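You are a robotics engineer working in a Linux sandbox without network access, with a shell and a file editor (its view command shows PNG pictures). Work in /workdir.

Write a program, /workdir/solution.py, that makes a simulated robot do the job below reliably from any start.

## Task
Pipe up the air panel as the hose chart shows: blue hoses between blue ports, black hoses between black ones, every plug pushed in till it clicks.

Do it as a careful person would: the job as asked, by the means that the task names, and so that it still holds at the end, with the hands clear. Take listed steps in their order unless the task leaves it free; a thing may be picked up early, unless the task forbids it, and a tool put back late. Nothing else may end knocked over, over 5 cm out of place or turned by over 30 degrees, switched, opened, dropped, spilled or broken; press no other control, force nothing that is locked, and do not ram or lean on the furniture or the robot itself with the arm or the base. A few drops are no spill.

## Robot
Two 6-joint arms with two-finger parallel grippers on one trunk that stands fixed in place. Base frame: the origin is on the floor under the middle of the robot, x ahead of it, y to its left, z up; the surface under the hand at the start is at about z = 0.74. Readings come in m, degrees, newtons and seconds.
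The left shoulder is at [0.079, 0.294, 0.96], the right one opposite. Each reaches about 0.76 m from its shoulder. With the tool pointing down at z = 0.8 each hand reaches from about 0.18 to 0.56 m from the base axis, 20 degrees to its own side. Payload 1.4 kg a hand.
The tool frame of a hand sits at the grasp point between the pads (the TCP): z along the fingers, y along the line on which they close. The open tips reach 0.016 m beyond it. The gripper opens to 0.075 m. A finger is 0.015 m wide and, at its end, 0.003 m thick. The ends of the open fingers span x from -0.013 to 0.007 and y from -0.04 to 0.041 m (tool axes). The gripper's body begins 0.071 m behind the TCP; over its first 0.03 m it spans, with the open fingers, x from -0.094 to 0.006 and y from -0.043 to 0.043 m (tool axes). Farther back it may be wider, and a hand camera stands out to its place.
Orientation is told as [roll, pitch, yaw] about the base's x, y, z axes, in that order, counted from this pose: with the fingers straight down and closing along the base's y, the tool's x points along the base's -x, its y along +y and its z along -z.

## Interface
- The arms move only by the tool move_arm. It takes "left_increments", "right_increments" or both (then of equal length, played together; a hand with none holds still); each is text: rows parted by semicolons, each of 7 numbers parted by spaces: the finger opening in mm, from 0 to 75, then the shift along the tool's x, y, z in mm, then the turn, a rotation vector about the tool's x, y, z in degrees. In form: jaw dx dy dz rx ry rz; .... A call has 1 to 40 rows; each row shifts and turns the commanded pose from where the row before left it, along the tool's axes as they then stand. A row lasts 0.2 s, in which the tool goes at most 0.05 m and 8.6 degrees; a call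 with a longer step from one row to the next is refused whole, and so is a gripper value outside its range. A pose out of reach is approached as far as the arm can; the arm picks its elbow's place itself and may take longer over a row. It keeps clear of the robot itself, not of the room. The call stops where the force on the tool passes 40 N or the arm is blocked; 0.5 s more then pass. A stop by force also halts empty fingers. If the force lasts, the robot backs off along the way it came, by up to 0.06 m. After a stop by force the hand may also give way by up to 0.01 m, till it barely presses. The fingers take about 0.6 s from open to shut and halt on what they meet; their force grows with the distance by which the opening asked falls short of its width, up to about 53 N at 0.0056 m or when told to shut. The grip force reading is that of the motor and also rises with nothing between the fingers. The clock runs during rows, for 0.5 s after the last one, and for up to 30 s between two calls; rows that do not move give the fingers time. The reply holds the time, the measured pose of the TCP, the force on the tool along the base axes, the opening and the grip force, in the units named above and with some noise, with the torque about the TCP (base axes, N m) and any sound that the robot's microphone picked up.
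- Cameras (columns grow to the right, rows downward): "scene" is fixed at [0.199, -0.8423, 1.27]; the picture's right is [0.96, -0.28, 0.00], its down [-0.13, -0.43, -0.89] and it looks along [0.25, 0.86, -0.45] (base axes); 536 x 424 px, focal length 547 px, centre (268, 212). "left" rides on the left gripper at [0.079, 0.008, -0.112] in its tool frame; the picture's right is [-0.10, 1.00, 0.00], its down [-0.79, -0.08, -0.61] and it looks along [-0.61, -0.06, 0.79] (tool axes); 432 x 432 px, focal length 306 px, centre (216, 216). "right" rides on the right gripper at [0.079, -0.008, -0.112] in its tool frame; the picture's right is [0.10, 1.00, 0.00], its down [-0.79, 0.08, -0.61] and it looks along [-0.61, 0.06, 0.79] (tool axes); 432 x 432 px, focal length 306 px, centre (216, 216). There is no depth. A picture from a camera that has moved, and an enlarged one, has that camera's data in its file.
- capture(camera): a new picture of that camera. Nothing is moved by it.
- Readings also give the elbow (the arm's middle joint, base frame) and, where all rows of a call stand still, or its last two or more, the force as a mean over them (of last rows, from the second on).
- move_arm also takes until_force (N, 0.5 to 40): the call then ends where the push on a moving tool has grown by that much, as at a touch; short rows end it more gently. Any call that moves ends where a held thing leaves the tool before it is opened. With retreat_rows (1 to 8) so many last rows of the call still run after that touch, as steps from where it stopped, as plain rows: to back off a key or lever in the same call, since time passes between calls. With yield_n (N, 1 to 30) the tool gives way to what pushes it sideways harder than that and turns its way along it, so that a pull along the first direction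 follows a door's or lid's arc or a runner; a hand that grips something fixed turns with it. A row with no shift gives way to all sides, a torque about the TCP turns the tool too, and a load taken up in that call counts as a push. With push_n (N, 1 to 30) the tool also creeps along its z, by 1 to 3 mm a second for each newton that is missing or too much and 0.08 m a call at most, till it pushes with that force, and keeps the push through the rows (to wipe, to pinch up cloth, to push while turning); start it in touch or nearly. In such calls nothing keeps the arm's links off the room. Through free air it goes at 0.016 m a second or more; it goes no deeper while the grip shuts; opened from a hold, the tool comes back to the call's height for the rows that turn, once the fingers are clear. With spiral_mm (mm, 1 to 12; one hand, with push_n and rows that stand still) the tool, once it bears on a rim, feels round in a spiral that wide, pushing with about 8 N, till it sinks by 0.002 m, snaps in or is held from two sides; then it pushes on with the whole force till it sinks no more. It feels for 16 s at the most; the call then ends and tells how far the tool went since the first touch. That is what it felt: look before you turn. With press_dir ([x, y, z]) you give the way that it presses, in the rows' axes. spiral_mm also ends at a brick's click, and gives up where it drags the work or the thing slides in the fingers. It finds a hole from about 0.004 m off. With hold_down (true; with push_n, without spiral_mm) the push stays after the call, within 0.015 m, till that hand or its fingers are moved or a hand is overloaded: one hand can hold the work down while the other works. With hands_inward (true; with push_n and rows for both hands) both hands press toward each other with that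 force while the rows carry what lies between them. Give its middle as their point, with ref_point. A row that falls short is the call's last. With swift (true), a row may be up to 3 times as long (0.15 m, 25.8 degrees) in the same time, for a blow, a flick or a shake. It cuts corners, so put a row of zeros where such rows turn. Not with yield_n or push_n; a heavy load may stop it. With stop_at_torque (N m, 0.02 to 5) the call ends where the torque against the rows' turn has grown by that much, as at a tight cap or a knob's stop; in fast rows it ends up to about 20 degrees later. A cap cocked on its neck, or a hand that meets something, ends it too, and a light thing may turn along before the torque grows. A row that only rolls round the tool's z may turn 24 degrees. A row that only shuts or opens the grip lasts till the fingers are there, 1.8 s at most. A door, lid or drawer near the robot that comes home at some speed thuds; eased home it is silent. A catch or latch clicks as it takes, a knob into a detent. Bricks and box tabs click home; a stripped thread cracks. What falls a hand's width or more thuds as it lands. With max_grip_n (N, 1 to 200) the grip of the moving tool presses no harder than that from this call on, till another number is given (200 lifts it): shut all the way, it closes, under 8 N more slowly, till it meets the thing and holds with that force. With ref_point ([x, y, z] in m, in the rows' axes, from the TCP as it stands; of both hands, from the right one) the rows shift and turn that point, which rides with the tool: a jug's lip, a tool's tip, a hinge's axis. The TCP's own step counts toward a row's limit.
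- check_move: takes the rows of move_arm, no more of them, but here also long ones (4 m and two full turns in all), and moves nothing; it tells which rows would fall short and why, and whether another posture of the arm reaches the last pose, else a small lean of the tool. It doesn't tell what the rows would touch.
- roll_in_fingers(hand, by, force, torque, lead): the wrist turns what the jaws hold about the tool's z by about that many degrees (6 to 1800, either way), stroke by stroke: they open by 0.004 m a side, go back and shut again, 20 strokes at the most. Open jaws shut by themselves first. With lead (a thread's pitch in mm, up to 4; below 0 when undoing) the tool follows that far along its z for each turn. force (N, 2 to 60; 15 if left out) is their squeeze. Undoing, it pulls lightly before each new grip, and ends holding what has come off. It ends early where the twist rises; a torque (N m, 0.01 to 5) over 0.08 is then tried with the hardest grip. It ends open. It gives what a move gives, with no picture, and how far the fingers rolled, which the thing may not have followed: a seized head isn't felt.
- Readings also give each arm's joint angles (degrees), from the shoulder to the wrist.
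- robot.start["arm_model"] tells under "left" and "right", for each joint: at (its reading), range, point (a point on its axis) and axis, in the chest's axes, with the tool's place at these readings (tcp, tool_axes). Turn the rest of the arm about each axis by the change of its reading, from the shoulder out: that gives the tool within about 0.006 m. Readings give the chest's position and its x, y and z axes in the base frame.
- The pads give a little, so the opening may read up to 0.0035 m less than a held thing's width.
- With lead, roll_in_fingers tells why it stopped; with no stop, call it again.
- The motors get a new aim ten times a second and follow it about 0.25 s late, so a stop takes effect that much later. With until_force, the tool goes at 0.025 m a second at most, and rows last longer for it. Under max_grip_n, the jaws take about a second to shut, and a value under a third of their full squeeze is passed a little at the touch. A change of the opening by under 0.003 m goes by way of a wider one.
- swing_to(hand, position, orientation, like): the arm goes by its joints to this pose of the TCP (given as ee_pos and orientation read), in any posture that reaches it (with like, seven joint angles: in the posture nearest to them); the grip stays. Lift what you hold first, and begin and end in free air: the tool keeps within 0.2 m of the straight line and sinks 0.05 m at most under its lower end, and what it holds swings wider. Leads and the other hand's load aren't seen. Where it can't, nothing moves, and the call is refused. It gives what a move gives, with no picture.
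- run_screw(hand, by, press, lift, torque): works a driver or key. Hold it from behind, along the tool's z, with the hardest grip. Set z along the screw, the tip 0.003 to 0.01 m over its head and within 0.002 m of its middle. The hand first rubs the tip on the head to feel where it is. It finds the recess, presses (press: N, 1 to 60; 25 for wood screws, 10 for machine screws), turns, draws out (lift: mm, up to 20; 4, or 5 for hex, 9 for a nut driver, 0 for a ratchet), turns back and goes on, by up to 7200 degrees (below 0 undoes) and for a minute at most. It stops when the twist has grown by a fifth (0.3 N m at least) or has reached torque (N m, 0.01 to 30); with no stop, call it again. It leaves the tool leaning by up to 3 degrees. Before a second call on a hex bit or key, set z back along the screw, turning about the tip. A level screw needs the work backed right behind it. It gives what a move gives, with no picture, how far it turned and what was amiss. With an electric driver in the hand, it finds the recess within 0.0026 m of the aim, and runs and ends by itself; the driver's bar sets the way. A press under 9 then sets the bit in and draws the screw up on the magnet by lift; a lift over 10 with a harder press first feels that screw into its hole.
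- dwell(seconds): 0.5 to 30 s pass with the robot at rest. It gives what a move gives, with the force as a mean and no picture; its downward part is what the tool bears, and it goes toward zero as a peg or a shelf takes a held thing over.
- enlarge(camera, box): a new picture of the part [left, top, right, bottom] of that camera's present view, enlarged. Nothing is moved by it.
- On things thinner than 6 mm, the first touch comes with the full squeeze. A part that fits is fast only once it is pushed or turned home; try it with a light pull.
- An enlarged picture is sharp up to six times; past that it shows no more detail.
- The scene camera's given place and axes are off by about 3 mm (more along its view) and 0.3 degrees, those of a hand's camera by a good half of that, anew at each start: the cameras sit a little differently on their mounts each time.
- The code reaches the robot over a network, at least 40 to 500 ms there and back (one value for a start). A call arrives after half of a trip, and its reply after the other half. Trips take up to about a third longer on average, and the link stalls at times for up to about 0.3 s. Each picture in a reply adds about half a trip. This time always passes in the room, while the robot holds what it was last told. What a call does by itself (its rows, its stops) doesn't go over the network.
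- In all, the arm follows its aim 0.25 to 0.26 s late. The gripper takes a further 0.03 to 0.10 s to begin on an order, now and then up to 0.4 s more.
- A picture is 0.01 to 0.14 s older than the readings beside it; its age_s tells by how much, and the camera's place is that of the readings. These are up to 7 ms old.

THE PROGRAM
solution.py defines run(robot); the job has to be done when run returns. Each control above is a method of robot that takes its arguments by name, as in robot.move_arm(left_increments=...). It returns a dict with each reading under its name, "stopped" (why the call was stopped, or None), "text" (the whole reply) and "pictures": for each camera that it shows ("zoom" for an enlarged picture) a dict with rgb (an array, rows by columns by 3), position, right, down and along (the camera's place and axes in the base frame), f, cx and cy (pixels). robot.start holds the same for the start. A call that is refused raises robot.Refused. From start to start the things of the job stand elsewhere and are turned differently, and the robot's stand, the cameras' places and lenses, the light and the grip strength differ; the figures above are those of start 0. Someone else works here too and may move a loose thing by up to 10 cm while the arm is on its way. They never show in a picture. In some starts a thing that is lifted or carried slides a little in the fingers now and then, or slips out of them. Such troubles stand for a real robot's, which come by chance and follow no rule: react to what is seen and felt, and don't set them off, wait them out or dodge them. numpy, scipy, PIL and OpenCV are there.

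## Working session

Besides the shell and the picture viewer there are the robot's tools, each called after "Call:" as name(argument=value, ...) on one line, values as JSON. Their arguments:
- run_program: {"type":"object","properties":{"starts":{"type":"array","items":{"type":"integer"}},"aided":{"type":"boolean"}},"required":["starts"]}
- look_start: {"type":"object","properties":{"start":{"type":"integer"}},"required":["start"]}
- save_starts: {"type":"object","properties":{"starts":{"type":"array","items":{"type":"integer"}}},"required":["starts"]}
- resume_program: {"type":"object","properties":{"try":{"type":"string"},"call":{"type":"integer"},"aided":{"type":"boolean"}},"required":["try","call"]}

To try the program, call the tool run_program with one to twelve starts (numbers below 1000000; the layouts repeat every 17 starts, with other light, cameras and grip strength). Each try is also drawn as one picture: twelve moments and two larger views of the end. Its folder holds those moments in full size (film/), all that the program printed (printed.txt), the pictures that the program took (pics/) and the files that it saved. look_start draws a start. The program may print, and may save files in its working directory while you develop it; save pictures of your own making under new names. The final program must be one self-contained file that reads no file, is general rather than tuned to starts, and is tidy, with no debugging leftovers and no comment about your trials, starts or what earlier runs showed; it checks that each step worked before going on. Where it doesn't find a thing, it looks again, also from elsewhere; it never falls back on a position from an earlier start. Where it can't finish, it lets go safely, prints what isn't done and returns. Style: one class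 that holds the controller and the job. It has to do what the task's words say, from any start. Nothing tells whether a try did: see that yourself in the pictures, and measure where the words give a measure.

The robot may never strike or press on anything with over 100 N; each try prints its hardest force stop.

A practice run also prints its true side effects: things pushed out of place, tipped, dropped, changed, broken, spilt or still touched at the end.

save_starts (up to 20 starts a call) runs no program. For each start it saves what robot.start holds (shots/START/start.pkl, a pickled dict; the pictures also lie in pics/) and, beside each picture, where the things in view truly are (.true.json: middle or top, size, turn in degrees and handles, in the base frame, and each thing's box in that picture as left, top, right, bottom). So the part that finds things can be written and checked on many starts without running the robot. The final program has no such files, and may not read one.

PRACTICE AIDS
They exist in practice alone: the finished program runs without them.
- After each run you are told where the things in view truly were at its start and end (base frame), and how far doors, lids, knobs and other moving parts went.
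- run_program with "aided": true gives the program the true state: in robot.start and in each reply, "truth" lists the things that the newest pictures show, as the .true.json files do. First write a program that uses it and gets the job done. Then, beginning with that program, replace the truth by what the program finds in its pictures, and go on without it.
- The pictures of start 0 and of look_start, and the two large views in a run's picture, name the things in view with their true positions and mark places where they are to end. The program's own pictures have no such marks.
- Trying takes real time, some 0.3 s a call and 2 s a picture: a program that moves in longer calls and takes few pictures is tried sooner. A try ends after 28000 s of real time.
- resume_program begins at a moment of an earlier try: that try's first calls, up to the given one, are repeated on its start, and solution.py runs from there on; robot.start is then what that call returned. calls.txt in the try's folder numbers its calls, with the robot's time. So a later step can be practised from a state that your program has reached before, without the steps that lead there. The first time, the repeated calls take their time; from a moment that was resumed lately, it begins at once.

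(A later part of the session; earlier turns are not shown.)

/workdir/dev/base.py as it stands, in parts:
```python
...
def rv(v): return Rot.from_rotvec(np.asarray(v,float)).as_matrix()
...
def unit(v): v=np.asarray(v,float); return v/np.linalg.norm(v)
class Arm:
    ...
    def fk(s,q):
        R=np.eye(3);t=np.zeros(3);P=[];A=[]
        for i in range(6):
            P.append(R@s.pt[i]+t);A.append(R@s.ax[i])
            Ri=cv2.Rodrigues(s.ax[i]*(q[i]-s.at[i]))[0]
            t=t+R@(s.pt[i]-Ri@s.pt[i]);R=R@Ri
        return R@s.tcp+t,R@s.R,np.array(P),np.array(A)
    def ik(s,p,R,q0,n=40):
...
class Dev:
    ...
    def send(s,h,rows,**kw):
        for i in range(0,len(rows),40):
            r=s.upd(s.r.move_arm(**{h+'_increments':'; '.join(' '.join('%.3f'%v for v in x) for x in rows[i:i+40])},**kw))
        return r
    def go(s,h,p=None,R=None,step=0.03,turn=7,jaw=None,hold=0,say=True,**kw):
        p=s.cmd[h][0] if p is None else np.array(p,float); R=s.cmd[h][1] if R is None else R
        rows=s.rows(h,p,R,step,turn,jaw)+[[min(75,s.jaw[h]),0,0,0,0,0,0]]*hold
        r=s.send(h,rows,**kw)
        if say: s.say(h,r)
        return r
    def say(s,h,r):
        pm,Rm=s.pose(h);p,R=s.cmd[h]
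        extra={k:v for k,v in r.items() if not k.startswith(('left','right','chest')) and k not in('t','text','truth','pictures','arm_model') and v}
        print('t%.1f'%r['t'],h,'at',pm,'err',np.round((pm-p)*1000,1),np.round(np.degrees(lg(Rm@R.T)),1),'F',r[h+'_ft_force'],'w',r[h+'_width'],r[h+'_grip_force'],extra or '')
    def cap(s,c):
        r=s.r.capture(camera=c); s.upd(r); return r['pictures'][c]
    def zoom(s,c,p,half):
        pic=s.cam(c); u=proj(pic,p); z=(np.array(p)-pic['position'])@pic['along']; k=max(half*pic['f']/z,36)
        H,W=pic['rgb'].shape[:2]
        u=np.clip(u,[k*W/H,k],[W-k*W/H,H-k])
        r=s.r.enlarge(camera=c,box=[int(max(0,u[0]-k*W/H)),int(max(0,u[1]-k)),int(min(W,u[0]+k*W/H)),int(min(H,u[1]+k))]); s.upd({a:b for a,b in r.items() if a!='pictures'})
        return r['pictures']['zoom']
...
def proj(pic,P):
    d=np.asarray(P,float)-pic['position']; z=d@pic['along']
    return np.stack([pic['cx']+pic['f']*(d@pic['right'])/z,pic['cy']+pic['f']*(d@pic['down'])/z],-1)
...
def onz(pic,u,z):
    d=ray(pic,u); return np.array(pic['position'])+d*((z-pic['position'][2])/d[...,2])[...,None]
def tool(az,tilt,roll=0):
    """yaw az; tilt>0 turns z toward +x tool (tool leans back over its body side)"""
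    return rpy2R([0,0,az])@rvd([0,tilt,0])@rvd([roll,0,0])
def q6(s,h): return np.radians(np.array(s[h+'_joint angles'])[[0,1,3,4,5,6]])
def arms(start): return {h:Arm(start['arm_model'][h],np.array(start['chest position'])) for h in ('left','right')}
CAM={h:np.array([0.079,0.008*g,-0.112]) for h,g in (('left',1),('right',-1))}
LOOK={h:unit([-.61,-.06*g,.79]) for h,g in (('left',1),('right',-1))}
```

View /workdir/tmp/a.png

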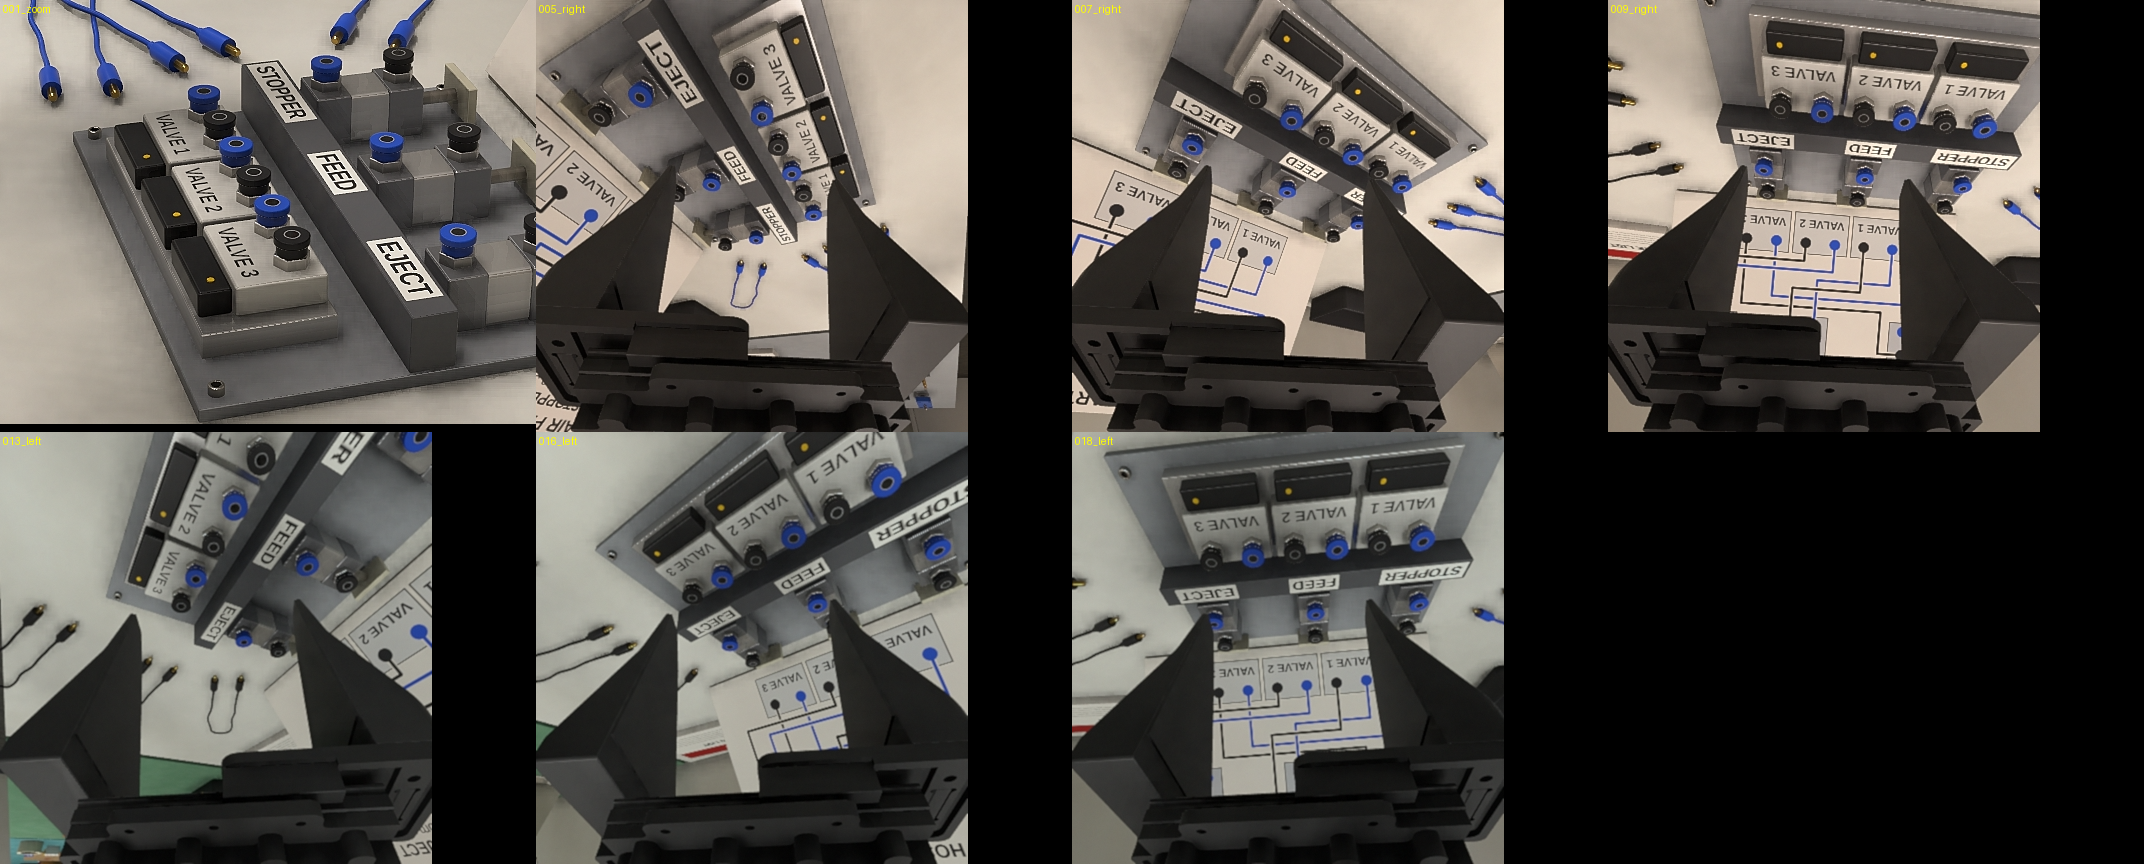

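```bash
cd /workdir; cat > tmp/ba.py <<'E'
import sys; sys.path.insert(0,'dev')
from base import *
import json
from PIL import Image
from scipy.optimize import least_squares
from scipy.ndimage import map_coordinates, gaussian_filter
def load(f):
    p=json.load(open(f+'.json')); p={k:np.array(v) for k,v in p.items()}; p['rgb']=np.array(Image.open(f+'.png').convert('RGB')); return p
def PROJ(p,P): return proj(p,P)
# order: V1b V1k V2b V2k V3b V3k Sb Sk Fb Fk Eb Ek
N=None
obs={
'runs/003_start0/pics/001_zoom':[(142,109),(154,130),(167,150),(181,171),(194,196),(210,220),(236,86),(291,82),(282,146),(341,139),(337,216),(401,209)],
'runs/005_start0/pics/001_zoom':[(203,91),(219,117),(236,144),(253,173),(272,203),(292,236),(326,61),(398,53),(387,140),(464,130),(458,233),N],
'runs/005_start0/pics/009_right':[(377,130),(336,126),(297,122),(256,118),(214,114),(172,109),(356,188),(337,209),(257,179),(252,201),(156,169),(159,192)],
'runs/005_start0/pics/007_right':[(331,186),(307,173),(281,157),(252,138),(220,121),(182,99),N,(260,237),(216,190),(194,205),(120,147),(106,171)],
'runs/005_start0/pics/005_right':[(277,215),(267,195),(256,174),(241,147),(226,116),(206,78),(220,239),(189,244),(176,183),(141,194),(104,95),(63,118)],
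'runs/005_start0/pics/018_left':[(350,108),(307,114),(265,118),(222,122),(181,125),(140,130),(347,172),(336,198),(243,182),(243,205),(143,191),(154,214)],
'runs/005_start0/pics/016_left':[(350,51),(300,80),(258,106),(219,127),(186,148),(156,164),(402,117),(408,151),(282,173),N,(193,212),(216,229)],
'runs/005_start0/pics/013_left':[N,(261,28),(234,76),(213,114),(195,147),(181,172),N,N,(307,133),(346,150),(244,207),(278,218)],
}
def refine(p,u,z=0.785):
    P=onz(p,np.array(u,float),z); g=p['rgb'].astype(float)[...,0]
    a=np.linspace(0,2*np.pi,32,endpoint=False); c=np.c_[np.cos(a),np.sin(a),0*a]
    best=None
    for sp,n in((0.0003,7),(0.00005,7)):
        o=np.array([(i,j,0) for i in range(-n,n+1) for j in range(-n,n+1)])*sp
        def ring(r):
            uv=proj(p,P+o[:,None]+c*r); return map_coordinates(g,[uv[...,1]-.5,uv[...,0]-.5],order=1).mean(1)
        sc=np.max([ring(r)-0.5*ring(r-0.0011)-0.5*ring(r+0.0011) for r in (0.0030,0.0033,0.0036)],0)
        P=P+o[np.argmax(sc)]
    return proj(p,P),sc.max()
pics={k:load(k) for k in obs}
O={k:{i:refine(pics[k],u) for i,u in enumerate(v) if u} for k,v in obs.items()}
for k in O: print(k,[round(v[1]) for v in O[k].values()])
keys=list(obs)
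P0=np.array([onz(pics[keys[0]],O[keys[0]][i][0],0.785) for i in range(12)])
def cam(p,x):
    R=rv(x[3:]); q=dict(p); q['position']=p['position']+x[:3]
    for a in('right','down','along'): q[a]=R@p[a]
    return q
def res(x):
    P=x[:36].reshape(12,3); r=[]
    for j,k in enumerate(keys):
        c=pics[k] if j<2 else cam(pics[k],x[36+6*(j-2):42+6*(j-2)])
        for i,(u,s) in O[k].items(): r+=list(proj(c,P[i])-u)
        if j>=2: r+=list(x[36+6*(j-2):39+6*(j-2)]/0.03)
    r+=list((P[:6,2]-P[:6,2].mean())/0.0001)+list((P[6:,2]-P[6:,2].mean())/0.0001)
    return np.array(r)
S=least_squares(res,np.r_[P0.ravel(),np.zeros(36)],loss='soft_l1',f_scale=0.3,x_scale=0.01)
P=S.x[:36].reshape(12,3); print(P, np.abs(S.fun).mean())
for j in range(6): print(keys[j+2],S.x[36+6*j:39+6*j]*1000,np.degrees(S.x[39+6*j:42+6*j]))
ey=unit(P[0]-P[5]); ey[2]=0; ex=np.cross(ey,[0,0,1]); print(np.degrees(np.arctan2(ex[1],ex[0])))
print((P-P[:6].mean(0))@np.c_[ex,ey,[0,0,1]]*1000)
E
python3 tmp/ba.py
```

```text
runs/003_start0/pics/001_zoom [17, 47, 37, 58, 44, 54, 20, 35, 40, 45, 41, 49]
runs/005_start0/pics/001_zoom [30, 56, 54, 62, 51, 59, 34, 46, 46, 55, 57]
runs/005_start0/pics/009_right [31, 38, 29, 31, 28, 38, 21, 7, 22, 5, 17, 5]
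runs/005_start0/pics/007_right [19, 25, 22, 29, 23, 30, 4, 6, 1, 23, 6]
runs/005_start0/pics/005_right [14, 15, 16, 26, 21, 38, 7, 4, 12, 6, 27, 36]
runs/005_start0/pics/018_left [16, 18, 13, 12, 10, 10, 8, 6, 8, 3, 6, 2]
runs/005_start0/pics/016_left [23, 21, 10, 10, 8, 8, 13, 8, 7, 2, 1]
runs/005_start0/pics/013_left [24, 18, 15, 9, 9, 8, 3, 2, 2]
[[ 0.4473  0.1115  0.7996]
 [ 0.4472  0.0776  0.7996]
 [ 0.447   0.0434  0.7996]
 [ 0.4469  0.0092  0.7996]
 [ 0.4468 -0.0252  0.7996]
 [ 0.4467 -0.0596  0.7996]
 [ 0.5272  0.1306  0.7996]
 [ 0.572   0.1301  0.7996]
 [ 0.527   0.0253  0.7996]
 [ 0.5704  0.0251  0.7996]
 [ 0.5265 -0.0799  0.7996]
 [ 0.5715 -0.0798  0.7996]] 0.3020679148664252
runs/005_start0/pics/009_right [-8.8323  3.5278  1.9014] [-1.7758 -2.3294 -1.9782]
runs/005_start0/pics/007_right [-11.9516   0.8688   4.0617] [-1.7905 -2.2526 -1.9003]
runs/005_start0/pics/005_right [-7.1713 -2.5263  4.8797] [-1.2085 -1.2762 -1.1496]
runs/005_start0/pics/018_left [-1.6457  1.2922  0.1939] [1.5011 0.1853 0.9369]
runs/005_start0/pics/016_left [-3.708   2.3068 -0.7876] [1.3683 0.2133 0.9368]
runs/005_start0/pics/013_left [-7.0889  1.1599 -0.6319] [ 1.3502 -0.4565  0.9178]
-0.20916506663854742
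[[  -0.0042   85.3421    0.0026]
 [   0.0229   51.4352   -0.0053]
 [  -0.0465   17.2402   -0.0032]
 [   0.0176  -16.9198   -0.0049]
 [   0.0143  -51.3834    0.0037]
 [  -0.0042  -85.7143    0.0071]
 [  79.803   104.7264    0.0166]
 [ 124.6721  104.3632    0.009 ]
 [  80.0571   -0.5272    0.0131]
 [ 123.4229   -0.6279    0.0027]
 [  79.9085 -105.7921    0.0093]
 [ 124.8949 -105.4813    0.0037]]
```

```bash
cd /workdir; cat > tmp/pan.py <<'E'
import sys; sys.path.insert(0,'dev')
from base import *
import json
from scipy.ndimage import map_coordinates, gaussian_filter
M=np.array([[0,85],[0,51],[0,17],[0,-17],[0,-51],[0,-85],[80,105],[124,105],[80,0],[124,0],[80,-105],[124,-105]])/1000
out={}
for s in range(17):
    d=pickle.load(open(f'shots/{s}/start.pkl','rb')); p=d['pictures']['scene']
    im=p['rgb'].astype(float); b=np.clip((im[...,2]-im[...,0]*.5-im[...,1]*.5)/(im.sum(2)/3+30),0,0.6); b=gaussian_filter(b,1.2)
    X,Y,T=np.meshgrid(np.arange(.25,.6,.003),np.arange(-.25,.2,.003),np.radians(np.arange(-25,25,1.)),indexing='ij')
    sc=0
    for i,m in enumerate(M):
        P=np.stack([X+np.cos(T)*m[0]-np.sin(T)*m[1],Y+np.sin(T)*m[0]+np.cos(T)*m[1],0*X+0.795],-1); u=proj(p,P)
        v=map_coordinates(b,[u[...,1]-.5,u[...,0]-.5],order=1); sc=sc+(np.sqrt(v) if i%2==0 else -0.3*v)
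    k=np.unravel_index(sc.argmax(),sc.shape); out[s]=(X[k],Y[k],T[k]); print(s,round(X[k],3),round(Y[k],3),round(np.degrees(T[k])),sc.max().round(2), np.round(d['arm_model']['left']['point'][0],3))
pickle.dump(out,open('tmp/panels.pkl','wb'))
E
python3 tmp/pan.py
cat > tmp/reach.py <<'E'
import sys; sys.path.insert(0,'dev')
from base import *
d=pickle.load(open('shots/0/start.pkl','rb')); A=arms(d); a=A['left']
print(a.pt,a.ax)
def ok(p,R):
    az=np.degrees(np.arctan2(p[1]-.3,p[0]-.06))
    for q0 in ([-az,40,70,40,90,0],[-az,20,120,-30,90,0]):
        q,e=a.ik(np.array(p),R,np.radians(q0),60)
        if e<1e-3 and q[2]>np.radians(12): return True
    return False
for name,z,tilt in (('insert',0.83,-50),('insert',0.83,-30),('pick',0.756,38),('pick',0.756,0),('pick',0.756,-30)):
    print(name,tilt,'rows: az relative to radial; cols: radius'); rs=np.arange(.2,.76,.04); print('     ',' '.join('%.2f'%r for r in rs))
    for az in (0,20,40,60,80,100,120,140):
        print('%4d '%az,' '.join('  X ' if ok([0.06+r,0.3,z],tool(az,tilt)) else '  . ' for r in rs))
E
python3 tmp/reach.py
```

```text
0 0.445 0.026 -1 4.54 [ 0.06   0.3   -0.041]
1 0.403 -0.061 0 4.59 [ 0.06   0.3   -0.041]
2 0.454 -0.022 1 4.45 [ 0.06   0.3   -0.041]
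3 0.457 -0.088 0 3.93 [ 0.06   0.3   -0.041]
4 0.4 -0.121 -1 4.55 [ 0.06   0.3   -0.041]
5 0.445 -0.016 -1 4.59 [ 0.06   0.3   -0.041]
6 0.34 -0.034 0 4.46 [ 0.06   0.3   -0.041]
7 0.394 -0.085 0 4.4 [ 0.06   0.3   -0.041]
8 0.451 -0.07 0 4.52 [ 0.06   0.3   -0.041]
9 0.448 -0.124 0 4.55 [ 0.06   0.3   -0.041]
10 0.406 0.041 0 4.54 [ 0.06   0.3   -0.041]
11 0.391 -0.031 0 4.51 [ 0.06   0.3   -0.041]
12 0.445 -0.064 -1 4.54 [ 0.06   0.3   -0.041]
13 0.4 -0.163 0 4.49 [ 0.06   0.3   -0.041]
14 0.406 -0.127 -1 4.29 [ 0.06   0.3   -0.041]
15 0.439 0.035 0 4.62 [ 0.06   0.3   -0.041]
16 0.349 -0.073 1 4.61 [ 0.06   0.3   -0.041]
[[0.0598 0.3001 0.919 ]
 [0.0789 0.2942 0.9599]
 [0.142  0.275  1.2155]
 [0.3832 0.2013 1.2188]
 [0.4215 0.1896 1.1452]
 [0.384  0.2008 1.1095]] [[ 0.      0.     -1.    ]
 [ 0.2922  0.9564  0.    ]
 [ 0.2922  0.9564  0.    ]
 [ 0.2922  0.9564  0.    ]
 [ 0.9563 -0.2922  0.0083]
 [-0.0061  0.0084  0.9999]]
insert -50 rows: az relative to radial; cols: radius
      0.20 0.24 0.28 0.32 0.36 0.40 0.44 0.48 0.52 0.56 0.60 0.64 0.68 0.72 0.76
   0    .    X    X    X    X    X    X    X    X    X    X    X    X    .    . 
  20    .    X    X    X    X    X    X    X    X    X    X    X    X    .    . 
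  40    X    X    X    X    X    X    X    X    X    X    X    X    .    .    . 
  60    X    X    X    X    X    X    X    X    X    X    X    .    .    .    . 
  80    X    X    X    X    X    X    X    X    X    .    .    .    .    .    . 
 100    .    .    .    .    .    .    .    .    .    .    .    .    .    .    . 
 120    .    .    .    .    .    .    .    .    .    .    .    .    .    .    . 
 140    .    .    .    .    .    .    .    .    .    .    .    .    .    .    . 
insert -30 rows: az relative to radial; cols: radius
      0.20 0.24 0.28 0.32 0.36 0.40 0.44 0.48 0.52 0.56 0.60 0.64 0.68 0.72 0.76
   0    X    X    X    X    X    X    X    X    X    X    X    .    .    .    . 
  20    X    X    X    X    X    X    X    X    X    X    X    .    .    .    . 
  40    X    X    X    X    X    X    X    X    X    X    .    .    .    .    . 
  60    X    X    X    X    X    X    X    X    X    X    .    .    .    .    . 
  80    X    X    X    X    X    X    X    X    X    .    .    .    .    .    . 
 100    X    X    X    X    X    X    X    X    .    .    .    .    .    .    . 
 120    .    .    .    .    .    .    .    .    .    .    .    .    .    .    . 
 140    .    .    .    .    .    .    .    .    .    .    .    .    .    .    . 
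pick 38 rows: az relative to radial; cols: radius
      0.20 0.24 0.28 0.32 0.36 0.40 0.44 0.48 0.52 0.56 0.60 0.64 0.68 0.72 0.76
   0    X    X    X    .    .    .    .    .    .    .    .    .    .    .    . 
  20    X    X    X    X    .    .    .    .    .    .    .    .    .    .    . 
  40    X    X    X    X    .    .    .    .    .    .    .    .    .    .    . 
  60    X    X    X    X    X    X    .    .    .    .    .    .    .    .    . 
  80    X    X    X    X    X    X    X    .    .    .    .    .    .    .    . 
 100    X    X    X    X    X    X    X    X    X    .    .    .    .    .    . 
 120    X    X    X    X    X    X    X    X    X    X    X    .    .    .    . 
 140    X    X    .    .    .    .    .    .    .    .    .    .    .    .    . 
pick 0 rows: az relative to radial; cols: radius
      0.20 0.24 0.28 0.32 0.36 0.40 0.44 0.48 0.52 0.56 0.60 0.64 0.68 0.72 0.76
   0    X    X    X    X    X    X    X    X    .    .    .    .    .    .    . 
  20    X    X    X    X    X    X    X    X    .    .    .    .    .    .    . 
  40    X    X    X    X    X    X    X    X    .    .    .    .    .    .    . 
  60    X    X    X    X    X    X    X    X    .    .    .    .    .    .    . 
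  80    X    X    X    X    X    X    X    X    X    .    .    .    .    .    . 
 100    X    X    X    X    X    X    X    X    X    .    .    .    .    .    . 
 120    X    X    X    X    X    X    X    X    X    .    .    .    .    .    . 
 140    .    .    .    .    .    .    .    .    .    .    .    .    .    .    . 
pick -30 rows: az relative to radial; cols: radius
      0.20 0.24 0.28 0.32 0.36 0.40 0.44 0.48 0.52 0.56 0.60 0.64 0.68 0.72 0.76
   0    X    X    X    X    X    X    X    X    X    X    X    .    .    .    . 
  20    X    X    X    X    X    X    X    X    X    X    X    .    .    .    . 
  40    X    X    X    X    X    X    X    X    X    X    .    .    .    .    . 
  60    X    X    X    X    X    X    X    X    X    X    .    .    .    .    . 
  80    X    X    X    X    X    X    X    X    X    .    .    .    .    .    . 
 100    X    X    X    X    X    X    X    X    .    .    .    .    .    .    . 
 120    .    .    .    .    .    .    .    .    .    .    .    .    .    .    . 
 140    .    .    .    .    .    .    .    .    .    .    .    .    .    .    . 
```

```bash
cd /workdir; cat > dev/vis.py <<'E'
from base import *
from scipy.ndimage import map_coordinates, gaussian_filter
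from scipy.optimize import least_squares
PORTS=np.array([[0,85,0],[0,51,0],[0,17,0],[0,-17,0],[0,-51,0],[0,-85,0],[80,105,0],[124,105,0],[80,0,0],[124,0,0],[80,-105,0],[124,-105,0]])/1000
def ports(pan): return PORTS@rv([0,0,pan[3]]).T+pan[:3]
def samp(im,u):
    sh=u.shape[:-1]; m=(u.reshape(-1,2)-.5).astype(np.float32); n=len(m); w=1024; pad=(-n)%w
    m=np.vstack([m,np.zeros((pad,2),np.float32)]).reshape(-1,w,2)
    o=cv2.remap(im,m,None,cv2.INTER_LINEAR,borderMode=cv2.BORDER_CONSTANT)
    return o.reshape((-1,)+im.shape[2:])[:n].reshape(sh+im.shape[2:])
def blueness(rgb):
    im=rgb.astype(np.float32); return np.clip((im[...,2]-im[...,0]*.5-im[...,1]*.5)/(im.mean(2)+30),0,None)
def panel_coarse(p,c,rng,step=0.004,trng=6,blur=1.2):
    b=cv2.GaussianBlur(np.minimum(blueness(p['rgb']),0.6),(0,0),blur)
    X,Y,T=np.meshgrid(c[0]+np.arange(-rng[0],rng[0],step),c[1]+np.arange(-rng[1],rng[1],step),c[3]+np.radians(np.arange(-trng,trng+.1,1.)),indexing='ij')
    sc=0
    for i,m in enumerate(PORTS):
        P=np.stack([X+np.cos(T)*m[0]-np.sin(T)*m[1],Y+np.sin(T)*m[0]+np.cos(T)*m[1],0*X+c[2]-0.004],-1)
        v=samp(b,proj(p,P)); sc=sc+(np.sqrt(v) if i%2==0 else -0.3*v)
    k=np.unravel_index(sc.argmax(),sc.shape); return np.array([X[k],Y[k],c[2],T[k]]),sc.max()
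def moved(p,x):
    R=rv(x[3:]); q=dict(p); q['position']=p['position']+x[:3]
    for a in('right','down','along'): q[a]=R@p[a]
    return q
def port_centre(p,P,blue,reach):
    px=0.00025; n=int((0.007+reach)/px); g=np.arange(-n,n+1)*px
    G=np.stack(np.meshgrid(g,g,[0],indexing='ij'),-1)[:,:,0]
    u=proj(p,P+G); H,W=p['rgb'].shape[:2]; c=u[n,n]
    if not(4<c[0]<W-4 and 4<c[1]<H-4): return c,-1
    patch=samp(p['rgb'].astype(np.float32),u)
    f=blueness(patch) if blue else patch.mean(2)
    m=int((0.0066 if blue else 0.0055)/px); a=np.arange(-m,m+1)*px; X,Y=np.meshgrid(a,a,indexing='ij'); r=np.hypot(X,Y)
    t=(r>0.0036) if blue else np.abs(r-0.0033)<0.0004
    J=np.linalg.inv(np.c_[u[n+1,n]-c,u[n,n+1]-c]); C=J@J.T*0.8**2+np.eye(2)*0.6
    k=np.stack(np.meshgrid(np.arange(-15,16),np.arange(-15,16),indexing='ij'),-1); K=np.exp(-.5*np.einsum('...i,ij,...j',k,np.linalg.inv(C),k))
    t=cv2.filter2D(t.astype(np.float32),-1,(K/K.sum()).astype(np.float32),borderType=cv2.BORDER_REPLICATE)
    S=cv2.matchTemplate(np.ascontiguousarray(f+np.random.RandomState(0).normal(0,0.01 if blue else 1,f.shape),np.float32),t,cv2.TM_CCOEFF_NORMED,mask=(r<=m*px).astype(np.float32))
    S=np.nan_to_num(S,nan=-1,posinf=-1,neginf=-1); i,j=np.unravel_index(S.argmax(),S.shape)
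    if not(0<i<S.shape[0]-1 and 0<j<S.shape[1]-1): return c,-1
    sub=lambda a,b,c:0.5*(a-c)/(a-2*b+c-1e-9)
    o=np.array([i+sub(*S[i-1:i+2,j])+m-n,j+sub(*S[i,j-1:j+2])+m-n,0])*px
    return proj(p,P+o),float(S[i,j])
def panel_points(p,pan):
    c,sc=panel_coarse(p,pan,(0.04,0.04),0.003,8,2.0)
    P=ports(c); q=p
    for reach,only in ((0.008,True),(0.003,False),(0.0015,False)):
        ob={}
        for i in range(12):
            if only and i%2: continue
            u,s=port_centre(q,P[i],i%2==0,reach)
            if s>(0.75 if i%2==0 else 0.55): ob[i]=u
        if len(ob)<4: return {}
        ix=list(ob);U=np.array([ob[i] for i in ix])
        S=least_squares(lambda x:np.r_[(proj(moved(p,x),P[ix])-U).ravel()/0.4,x[:3]/0.02,x[3:]/0.06],np.zeros(6),loss='soft_l1',x_scale=0.01)
        q=moved(p,S.x)
    e=np.linalg.norm(proj(q,P[ix])-U,axis=1)
    return {i:ob[i] for i,a in zip(ix,e) if a<1.2*p['f']/306}
E
cat > solution.py <<'E'
import sys,os; sys.path.insert(0,'/workdir/dev')
from vis import *
def run(robot):
    d=Dev(robot); A=arms(robot.start); rec=[]
    pan,sc=panel_coarse(robot.start['pictures']['scene'],[0.42,-0.05,0.799,0],(0.15,0.2))
    print(pan,sc)
    C=pan[:3]+[0.05,0,0]
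    rng=np.random.RandomState(1)
    for h,g in (('right',-1),('left',1)):
        o='left' if h=='right' else 'right'
        d.go(o,[0.26,-0.45*g,0.98],tool(0,0))
        if h=='right': rec.append(('scene',d.zoom('scene',C,0.13),dict(d.s)))
        n=0
        for tr in range(3000):
            R=tool(-g*rng.uniform(-60,130),rng.uniform(-55,35),rng.uniform(-20,20)); dist=rng.uniform(.2,.34)
            look=R@unit(LOOK[h]+[0.3,0,0.15])
            if look[2]>-0.6: continue
            p=C-look*dist-R@CAM[h]
            if p[2]<0.86 or p[0]>pan[0]+0.1 or p[0]<0.25: continue
            q0=q6(d.s,h); q,e=A[h].ik(p,R,q0)
            if e>1e-3 or np.min(np.minimum(q-A[h].rng[:,0],A[h].rng[:,1]-q))<0.12 or np.abs(q-q0).max()>1.8: continue
            rows=[]
            for t in np.linspace(0,1,7)[1:]: rows+=d.rows(h,*A[h].fk(q0+(q-q0)*t)[:2],jaw=75)
            if min(A[h].fk(q0+(q-q0)*t)[0][2] for t in np.linspace(0,1,7))<0.84: print('low')
            d.say(h,d.send(h,rows+[[75,0,0,0,0,0,0]]*2))
            rec.append((h,d.cap(h),dict(d.s))); n+=1
            if n==14: break
    for r in rec: r[2].pop('pictures',None)
    pickle.dump((pan,robot.start['arm_model'],rec),open('rec.pkl','wb'))
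E
```

```text
(no output)
```

Call:
run_program(starts=[0,11,7])

```text
start 0: the program ran to its end; ended at 102 s after 59 calls; force stops 0; side effects: none; picture: runs/006_start0/film.png
truly, at the start (base frame, m): blue air hose middle [0.416, 0.358, 0.744]; blue hose plug middle [0.385, 0.253, 0.746], turned -6.0 degrees; blue hose plug middle [0.423, 0.247, 0.746], turned -3.0 degrees; black air hose middle [0.295, -0.293, 0.742]; black hose plug middle [0.316, -0.184, 0.746], turned -22.0 degrees; black hose plug middle [0.353, -0.199, 0.746], turned -22.0 degrees; blue air hose middle [0.448, 0.381, 0.744]; blue hose plug middle [0.467, 0.271, 0.747], turned 9.0 degrees; blue hose plug middle [0.505, 0.285, 0.746], turned 22.0 degrees; black air hose middle [0.466, -0.337, 0.743]; black hose plug middle [0.46, -0.226, 0.746], turned -6.0 degrees; black hose plug middle [0.5, -0.231, 0.746], turned -4.0 degrees; blue air hose middle [0.669, 0.364, 0.743]; blue hose plug middle [0.592, 0.285, 0.746], turned 142.0 degrees; blue hose plug middle [0.625, 0.263, 0.746], turned 144.0 degrees; black air hose middle [0.634, -0.32, 0.743]
truly, at the end (base frame, m): blue air hose middle [0.416, 0.358, 0.744]; blue hose plug middle [0.385, 0.253, 0.746], turned -6.0 degrees; blue hose plug middle [0.423, 0.247, 0.746], turned -3.0 degrees; black air hose middle [0.295, -0.293, 0.742]; black hose plug middle [0.316, -0.184, 0.746], turned -22.0 degrees; black hose plug middle [0.353, -0.199, 0.746], turned -22.0 degrees; blue air hose middle [0.448, 0.381, 0.744]; blue hose plug middle [0.467, 0.271, 0.747], turned 9.0 degrees; blue hose plug middle [0.505, 0.285, 0.746], turned 22.0 degrees; black air hose middle [0.466, -0.337, 0.743];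 black hose plug middle [0.46, -0.226, 0.746], turned -6.0 degrees; black hose plug middle [0.5, -0.231, 0.746], turned -4.0 degrees; blue air hose middle [0.669, 0.364, 0.743]; blue hose plug middle [0.592, 0.285, 0.746], turned 142.0 degrees; blue hose plug middle [0.625, 0.263, 0.746], turned 144.0 degrees; black air hose middle [0.634, -0.32, 0.743]
, -3.6] w 0.075 0.0 
t27.2 right at [0.4241 0.0011 0.9482] err [-3.   0.6 -2.3] [ 0.3  1.1 -0.2] F [6.3, 7.9, 1.6] w 0.075 0.0 
t30.9 right at [0.4206 0.0242 0.9696] err [0.5 0.4 2.2] [-0.1 -0.6  0.6] F [-8.6, -7.7, -4.8] w 0.075 0.1 
t33.4 right at [0.4736 0.0199 0.9067] err [1.4 0.7 2.8] [-0.1 -0.8  0.4] F [-10.1, -7.2, -2.7] w 0.075 0.1 
t37.1 right at [ 0.3913 -0.0318  0.9589] err [-2.7  0.5 -2. ] [-0.   1.1 -0.3] F [5.8, 5.2, 2.0] w 0.075 0.0 
t40.8 right at [0.433  0.0444 0.905 ] err [-0.8  2.3  0.4] [0.5 0.1 0.6] F [-6.6, -8.7, -2.2] w 0.075 0.1 
t44.5 right at [ 0.4958 -0.0291  0.9119] err [ 1.5 -1.5 -1.6] [-0.5 -0.2 -0.5] F [8.4, 3.2, 0.6] w 0.075 0.2 
t47.0 right at [0.4295 0.0344 0.969 ] err [-0.1  3.9 -2.4] [0.6 0.3 0.8] F [8.5, 8.2, 3.7] w 0.075 0.0 
t49.5 right at [0.4181 0.0264 0.9405] err [-2.4  0.  -2.2] [ 0.1  0.9 -0.3] F [7.2, 7.1, 2.2] w 0.075 0.1 
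t53.9 right at [ 0.2617 -0.4477  0.9786] err [ 1.7  2.3 -1.4] [ 0.3 -0.7 -1.2] F [-4.7, 3.1, -2.5] w 0.075 0.1 
t58.8 left at [0.4912 0.0712 0.9235] err [1.5 0.8 1.2] [ 0.3 -0.8 -0.3] F [-8.3, 3.1, -0.6] w 0.0752 0.1 
t62.5 left at [0.4938 0.0539 0.8938] err [-0.4  1.1 -2.7] [0.6 0.7 0.7] F [10.1, -4.1, 0.2] w 0.0752 0.0 
t66.2 left at [0.4841 0.0955 0.9019] err [-0.2  2.4 -3.6] [ 0.8  0.3 -0.2] F [9.1, -3.3, 0.7] w 0.0752 0.0 
t68.7 left at [0.4328 0.1207 0.9627] err [-1.9  0.7 -3. ] [0.  0.7 0.5] F [7.1, -2.2, 1.5] w 0.0752 0.1 
t71.2 left at [0.3717 0.0676 0.9541] err [-1.3  0.9 -1.3] [ 0.5  0.6 -0.4] F [5.2, -4.5, 1.7] w 0.0752 0.0 
t74.9 left at [0.4916 0.0942 0.9024] err [ 1.9  0.3 -0.3] [ 0.3 -0.6  1. ] F [-7.0, 1.7, -0.5] w 0.0752 0.1 
t78.5 left at [0.4911 0.0699 0.8902] err [ 1.2 -1.   1.5] [-0.6 -0.5 -0.4] F [-8.7, 3.2, -1.5] w 0.0752 0.1 
t82.3 left at [0.4549 0.0331 0.9131] err [ 0.3 -1.5 -3.1] [-0.3  0.2  0.5] F [3.9, -4.1, -1.7] w 0.0752 0.2 
t84.8 left at [0.4684 0.049  0.91  ] err [-0.7  1.9 -3.3] [0.6 0.4 0.8] F [7.9, -6.1, 0.3] w 0.0752 0.1 
t87.4 left at [0.4384 0.0778 0.99  ] err [ 0.9 -2.2 -2.4] [-0.4 -0.1 -0.6] F [1.9, -1.0, -1.6] w 0.0752 0.1 
t89.9 left at [0.4621 0.0472 0.8821] err [-0.9  1.9 -1.5] [ 0.4  0.4 -0.6] F [-5.5, 4.1, 0.4] w 0.0752 0.0 
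t93.6 left at [0.4945 0.0829 0.891 ] err [1.3 0.4 0.9] [ 0.4 -0.5  0.9] F [-8.2, 1.9, -0.7] w 0.0752 0.0 
t97.3 left at [0.4831 0.0749 0.9242] err [ 1.6 -1.1  1.3] [-0.3 -0.2 -0.5] F [-9.5, 4.7, -3.7] w 0.0752 0.0 
t102.2 left at [0.4796 0.0827 0.9193] err [-2.   1.1 -3.2] [ 0.6  0.5 -0.2] F [8.4, -1.7, -0.4] w 0.0752 0.1

start 11: the program ran to its end; ended at 89 s after 59 calls; force stops 0; side effects: none; picture: runs/006_start11/film.png
truly, at the start (base frame, m): blue air hose middle [0.371, 0.296, 0.743]; blue hose plug middle [0.322, 0.196, 0.746], turned 160.0 degrees; blue hose plug middle [0.361, 0.185, 0.746], turned 162.0 degrees; black air hose middle [0.277, -0.267, 0.743]; black hose plug middle [0.256, -0.158, 0.746], turned 2.0 degrees; black hose plug middle [0.296, -0.157, 0.746], turned 5.0 degrees; blue air hose middle [0.461, 0.308, 0.743]; blue hose plug middle [0.407, 0.211, 0.746], turned 157.0 degrees; blue hose plug middle [0.445, 0.198, 0.746], turned 159.0 degrees; black air hose middle [0.417, -0.374, 0.743]; black hose plug middle [0.416, -0.263, 0.746], turned -8.0 degrees; black hose plug middle [0.456, -0.27, 0.746], turned -6.0 degrees; blue air hose middle [0.589, 0.28, 0.743]; blue hose plug middle [0.516, 0.197, 0.746], turned 145.0 degrees; blue hose plug middle [0.55, 0.176, 0.746], turned 147.0 degrees; black air hose middle [0.485, -0.339, 0.743]
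truly, at the end (base frame, m): blue air hose middle [0.371, 0.296, 0.743]; blue hose plug middle [0.322, 0.196, 0.746], turned 160.0 degrees; blue hose plug middle [0.361, 0.185, 0.746], turned 162.0 degrees; black air hose middle [0.277, -0.267, 0.743]; black hose plug middle [0.256, -0.158, 0.746], turned 2.0 degrees; black hose plug middle [0.296, -0.157, 0.746], turned 5.0 degrees; blue air hose middle [0.461, 0.308, 0.743]; blue hose plug middle [0.407, 0.211, 0.746], turned 157.0 degrees; blue hose plug middle [0.445, 0.198, 0.746], turned 159.0 degrees; black air hose middle [0.417, -0.374, 0.743]; black hose plug middle [0.416, -0.263, 0.746], turned -8.0 degrees; black hose plug middle [0.456, -0.27, 0.746], turned -6.0 degrees; blue air hose middle [0.589, 0.28, 0.743]; blue hose plug middle [0.516, 0.197, 0.746], turned 145.0 degrees; blue hose plug middle [0.55, 0.176, 0.746], turned 147.0 degrees; black air hose middle [0.485, -0.339, 0.743]
1.0 right at [ 0.4097 -0.1121  0.9546] err [-0.4 -1.3 -1.9] [-0.8 -0.1  0.1] F [5.7, 4.3, 1.9] w 0.075 0.0 
t23.3 right at [ 0.3937 -0.0952  0.9593] err [0.4 1.2 0.8] [ 0.4 -0.3  0.7] F [-5.8, -4.3, -1.9] w 0.075 0.0 
t26.8 right at [ 0.4208 -0.0726  0.9574] err [0.3 2.  1.3] [ 0.5 -0.1 -0.6] F [-2.7, -2.6, -0.5] w 0.075 0.1 
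t29.1 right at [ 0.4545 -0.1203  0.9327] err [ 1.7 -1.3  1.5] [-0.4 -0.9  0.4] F [-8.0, -1.4, -1.5] w 0.075 0.0 
t31.3 right at [ 0.4446 -0.0963  0.9201] err [-2.7  0.9 -1. ] [ 0.1  0.9 -0.3] F [7.5, 2.7, 0.8] w 0.075 0.1 
t36.0 right at [ 0.4077 -0.0563  0.9114] err [-2.  -0.2 -1.5] [-0.2  0.6  0.5] F [0.2, 1.1, -0.4] w 0.075 0.0 
t39.5 right at [ 0.371  -0.0579  0.9492] err [-0.1  1.6 -1.3] [ 0.5  0.3 -0.6] F [4.4, 5.2, 1.0] w 0.075 0.0 
t42.9 right at [ 0.3655 -0.0364  0.9683] err [ 1.4 -0.2  1. ] [-0.3 -0.4  0.3] F [-2.6, -1.7, -0.2] w 0.075 0.0 
t46.6 right at [ 0.2619 -0.4487  0.9808] err [1.9 1.3 0.8] [-0.4 -1.  -1.5] F [-4.5, 2.6, -2.7] w 0.075 0.0 
t52.0 left at [ 0.4315 -0.034   0.8876] err [-0.6 -1.6  1.2] [-0.3  0.  -0.7] F [-5.2, 4.5, -1.1] w 0.075 0.0 
t54.3 left at [0.4282 0.0932 0.9524] err [-1.9  2.2 -2.4] [0.7 0.6 0.6] F [5.6, -0.7, 0.5] w 0.075 0.0 
t57.8 left at [ 0.4361 -0.0128  0.8809] err [-1.6  0.7  2.4] [-0.3 -0.  -0.6] F [0.9, -0.9, 1.5] w 0.075 0.0 
t60.0 left at [ 0.4189 -0.0107  0.9527] err [ 0.1 -0.2 -2.3] [ 0.2 -0.5 -0.4] F [0.0, -0.2, -3.5] w 0.075 0.0 
t63.5 left at [ 0.3721 -0.0271  0.9015] err [-2.2  0.5 -2. ] [-0.2  0.8  0.2] F [4.3, -7.3, 0.1] w 0.075 0.2 
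t65.8 left at [ 0.361  -0.0176  0.91  ] err [-0.5  1.7 -2.2] [0.6 0.4 0.1] F [3.8, -7.0, 0.3] w 0.075 0.1 
t69.3 left at [0.4355 0.0105 0.9239] err [1.8 0.1 1.6] [-0.2 -0.9  0.5] F [-9.5, 5.6, -2.6] w 0.075 0.1 
t72.8 left at [ 0.437  -0.0052  0.8942] err [-1.2  2.  -2.3] [0.7 0.4 0.4] F [7.8, -6.0, 1.2] w 0.075 0.1 
t76.2 left at [0.4278 0.0349 0.9024] err [-0.5  1.8 -3.1] [ 0.8 -0.1 -0.4] F [6.1, -2.3, -0.2] w 0.075 0.1 
t78.5 left at [ 0.455  -0.0095  0.8795] err [ 1.2 -1.   2.5] [-0.7 -0.6 -0.7] F [-9.5, 6.9, -1.8] w 0.075 0.1 
t80.8 left at [0.3769 0.0592 0.9637] err [-1.8 -0.8 -2. ] [0.2 0.8 0.3] F [5.2, -3.1, 0.6] w 0.075 0.0 
t83.1 left at [0.3156 0.0079 0.9535] err [-1.4  1.2 -1.9] [ 0.6  0.3 -0.6] F [3.9, -5.6, 1.1] w 0.075 0.1 
t86.5 left at [0.4525 0.0005 0.8965] err [2.1 0.4 1.2] [ 0.2 -0.7  0.4] F [-10.8, 6.2, -2.7] w 0.075 0.0 
t88.8 left at [0.4326 0.0358 0.9003] err [-1.2  1.9 -2.4] [0.6 0.7 0.4] F [6.8, -4.2, -0.5] w 0.075 0.0

start 7: the program ran to its end; ended at 111 s after 59 calls; force stops 0; side effects: none; picture: runs/006_start7/film.png
truly, at the start (base frame, m): blue air hose middle [0.288, 0.288, 0.744]; blue hose plug middle [0.33, 0.186, 0.746], turned -147.0 degrees; blue hose plug middle [0.363, 0.207, 0.746], turned -147.0 degrees; black air hose middle [0.34, -0.331, 0.743]; black hose plug middle [0.276, -0.241, 0.746], turned 28.0 degrees; black hose plug middle [0.312, -0.224, 0.746], turned -161.0 degrees; blue air hose middle [0.341, 0.24, 0.743]; blue hose plug middle [0.384, 0.138, 0.746], turned -152.0 degrees; blue hose plug middle [0.417, 0.16, 0.746], turned -150.0 degrees; black air hose middle [0.423, -0.378, 0.743]; black hose plug middle [0.42, -0.266, 0.746], turned 161.0 degrees; black hose plug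 middle [0.46, -0.274, 0.746], turned -9.0 degrees; blue air hose middle [0.532, 0.267, 0.743]; blue hose plug middle [0.497, 0.162, 0.746], turned 167.0 degrees; blue hose plug middle [0.537, 0.157, 0.746], turned 170.0 degrees; black air hose middle [0.604, -0.401, 0.743]
truly, at the end (base frame, m): blue air hose middle [0.288, 0.288, 0.744]; blue hose plug middle [0.33, 0.186, 0.746], turned -147.0 degrees; blue hose plug middle [0.363, 0.207, 0.746], turned -147.0 degrees; black air hose middle [0.34, -0.331, 0.743]; black hose plug middle [0.276, -0.241, 0.746], turned 28.0 degrees; black hose plug middle [0.312, -0.224, 0.746], turned -161.0 degrees; blue air hose middle [0.341, 0.24, 0.743]; blue hose plug middle [0.384, 0.138, 0.746], turned -152.0 degrees; blue hose plug middle [0.417, 0.16, 0.746], turned -150.0 degrees; black air hose middle [0.423, -0.378, 0.743]; black hose plug middle [0.42, -0.266, 0.746], turned 161.0 degrees; black hose plug middle [0.46, -0.274, 0.746], turned -9.0 degrees; blue air hose middle [0.532, 0.267, 0.743]; blue hose plug middle [0.497, 0.162, 0.746], turned 167.0 degrees; blue hose plug middle [0.537, 0.157, 0.746], turned 170.0 degrees; black air hose middle [0.604, -0.401, 0.743]
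] [-0.3 -0.5  0.6] F [-10.1, -5.7, -2.2] w 0.0751 0.1 
t31.8 right at [ 0.4123 -0.1589  0.9555] err [-1.9 -0.1 -1. ] [-0.5  0.6 -0.9] F [5.1, 2.9, 1.7] w 0.0751 0.0 
t35.0 right at [ 0.3991 -0.1438  0.9605] err [1.8 0.6 2. ] [ 0.2 -0.4  0.9] F [-5.6, -3.1, -3.1] w 0.0751 0.1 
t39.1 right at [ 0.425  -0.121   0.9579] err [0.5 1.6 1.8] [ 0.8 -0.1 -0.6] F [-2.8, -2.0, 0.3] w 0.0751 0.1 
t42.1 right at [ 0.4579 -0.1681  0.9321] err [ 1.1 -1.1  0.9] [-0.5 -0.9  0.4] F [-6.9, -0.2, -2.1] w 0.0751 0.0 
t45.1 right at [ 0.4495 -0.1447  0.9199] err [-1.8  0.5 -1.2] [ 0.5  1.2 -0.5] F [3.2, 1.1, -0.1] w 0.0751 0.1 
t50.5 right at [ 0.4123 -0.1047  0.9119] err [-1.4 -0.6 -1. ] [-0.2  0.6  0.8] F [-0.3, -1.0, -1.0] w 0.0751 0.0 
t54.6 right at [ 0.3738 -0.1063  0.9502] err [-1.3  1.2 -0.3] [ 0.4  0.5 -0.5] F [5.8, 4.1, 1.1] w 0.0751 0.1 
t58.5 right at [ 0.2625 -0.4492  0.9795] err [ 2.5  0.8 -0.5] [-0.6 -0.7 -0.6] F [-4.3, 2.7, -3.7] w 0.0751 0.2 
t63.6 left at [0.4348 0.0468 0.9548] err [ 0.6  3.8 -0.1] [ 0.8 -0.4 -0. ] F [-8.7, 2.8, -2.7] w 0.0751 0.1 
t67.8 left at [ 0.4411 -0.0633  0.8804] err [-0.6 -1.7  1.9] [-0.4 -0.3 -0.7] F [0.7, -0.8, 1.6] w 0.0751 0.0 
t70.7 left at [ 0.3751 -0.0761  0.9015] err [-3.2 -0.4 -2. ] [ 0.4  0.7 -0.8] F [5.3, -8.1, 1.1] w 0.0751 0.1 
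t73.7 left at [ 0.3639 -0.0654  0.9109] err [-1.6  1.9 -1.3] [ 0.9  0.1 -0.2] F [5.4, -7.2, 0.1] w 0.0751 0.2 
t77.9 left at [ 0.4395 -0.0379  0.9253] err [ 1.8 -0.3  3. ] [-0.2 -1.2  0.6] F [1.6, -2.0, 1.7] w 0.0751 0.0 
t82.1 left at [ 0.4401 -0.0524  0.8932] err [-2.1  2.8 -3.3] [0.9 0.5 0.7] F [1.8, -1.8, -1.4] w 0.0751 0.1 
t86.3 left at [ 0.4321 -0.0132  0.9033] err [-0.2  1.7 -2.2] [ 0.7 -0.1 -0.4] F [8.3, -5.2, 0.3] w 0.0751 0.0 
t89.2 left at [0.3829 0.0103 0.9647] err [ 0.2 -1.7 -1. ] [-0.7  0.  -0. ] F [5.5, -4.5, 1.0] w 0.0751 0.1 
t92.2 left at [ 0.3205 -0.0439  0.9585] err [-0.5 -2.6  3.1] [-1.  -0.1 -0.8] F [-1.0, 0.8, 1.7] w 0.0751 0.0 
t96.3 left at [ 0.4354 -0.0117  0.9028] err [-2.3  2.4  0.1] [0.5 0.3 0.7] F [-7.1, 4.5, 0.1] w 0.0751 0.1 
t100.5 left at [ 0.4382 -0.0378  0.8915] err [ 0.3 -0.7  2.8] [-0.6 -0.5 -0.6] F [-8.0, 6.1, -0.6] w 0.0751 0.1 
t104.7 left at [ 0.402  -0.0754  0.9175] err [-0.6 -2.   1.3] [-1.   0.2  0.2] F [-7.0, 10.5, -3.2] w 0.0751 0.1 
t107.7 left at [ 0.4152 -0.0585  0.911 ] err [-1.9  2.4 -2.3] [0.8 0.1 0.6] F [5.8, -8.8, 1.2] w 0.0751 0.0 
t110.7 left at [ 0.386  -0.0311  0.9924] err [ 0.5 -3.1 -0. ] [-0.3  0.1 -0.5] F [-3.2, 4.8, -3.6] w 0.0751 0.1
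```

```bash
cd /workdir; cat > tmp/cal.py <<'E'
import sys,os; sys.path.insert(0,'dev')
from vis import *
D={}
if os.path.exists('tmp/cal.pkl'): D=pickle.load(open('tmp/cal.pkl','rb'))
else:
  for s in (0,11,7):
    pan,am,rec=pickle.load(open(f'runs/006_start{s}/rec.pkl','rb')); V=[]
    for h,p,st in rec:
        ob=panel_points(p,pan); p=dict(p); p.pop('rgb'); V.append((h,p,st,ob))
    D[s]=(pan,am,V); print(s,[len(v[3]) for v in V])
  pickle.dump(D,open('tmp/cal.pkl','wb'))
# panel shape from free-pose BA
views=[(s,v) for s in D for v in D[s][2] if len(v[3])>=9]
def pnp(p,P,ob):
    ix=list(ob);U=np.array([ob[i] for i in ix])
    S=least_squares(lambda x:(proj(moved(p,x),P[ix])-U).ravel(),np.zeros(6),x_scale=0.01); return S.x,S.fun
def model(m): return np.array([[0,85,0],[0,51,0],[0,17,0],[0,-17,0],[0,-51,0],[0,-85,0],[m[0],m[2],m[3]],[m[1],m[2],m[3]],[m[0],0,m[3]],[m[1],0,m[3]],[m[0],-m[2],m[3]],[m[1],-m[2],m[3]]])/1000
S=least_squares(lambda m:np.concatenate([pnp(v[1],model(m)+D[s][0][:3],v[3])[1] for s,v in views]),[80,124,105,0.1],diff_step=1e-3,loss='soft_l1',f_scale=0.3)
print(S.x,np.std(S.fun))
E
time python3 tmp/cal.py
```

```text
0 [6, 0, 9, 8, 0, 5, 7, 7, 9, 7, 10, 10, 8, 8, 9, 8, 8, 6, 10, 8, 0, 8, 6, 0, 7, 9, 8, 0, 7]
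11 [8, 9, 9, 8, 9, 0, 7, 0, 10, 7, 0, 0, 10, 10, 11, 5, 8, 7, 8, 8, 8, 6, 0, 5, 5, 5, 9, 5, 4]
7 [7, 10, 10, 7, 7, 6, 6, 7, 8, 8, 7, 0, 5, 8, 11, 5, 5, 8, 6, 5, 5, 5, 5, 7, 4, 4, 4, 4, 4]
[ 79.9825 125.002  104.9643   0.1673] 0.08179899237684843
real	0m19.978s
user	0m13.825s
sys	0m0.113s
```

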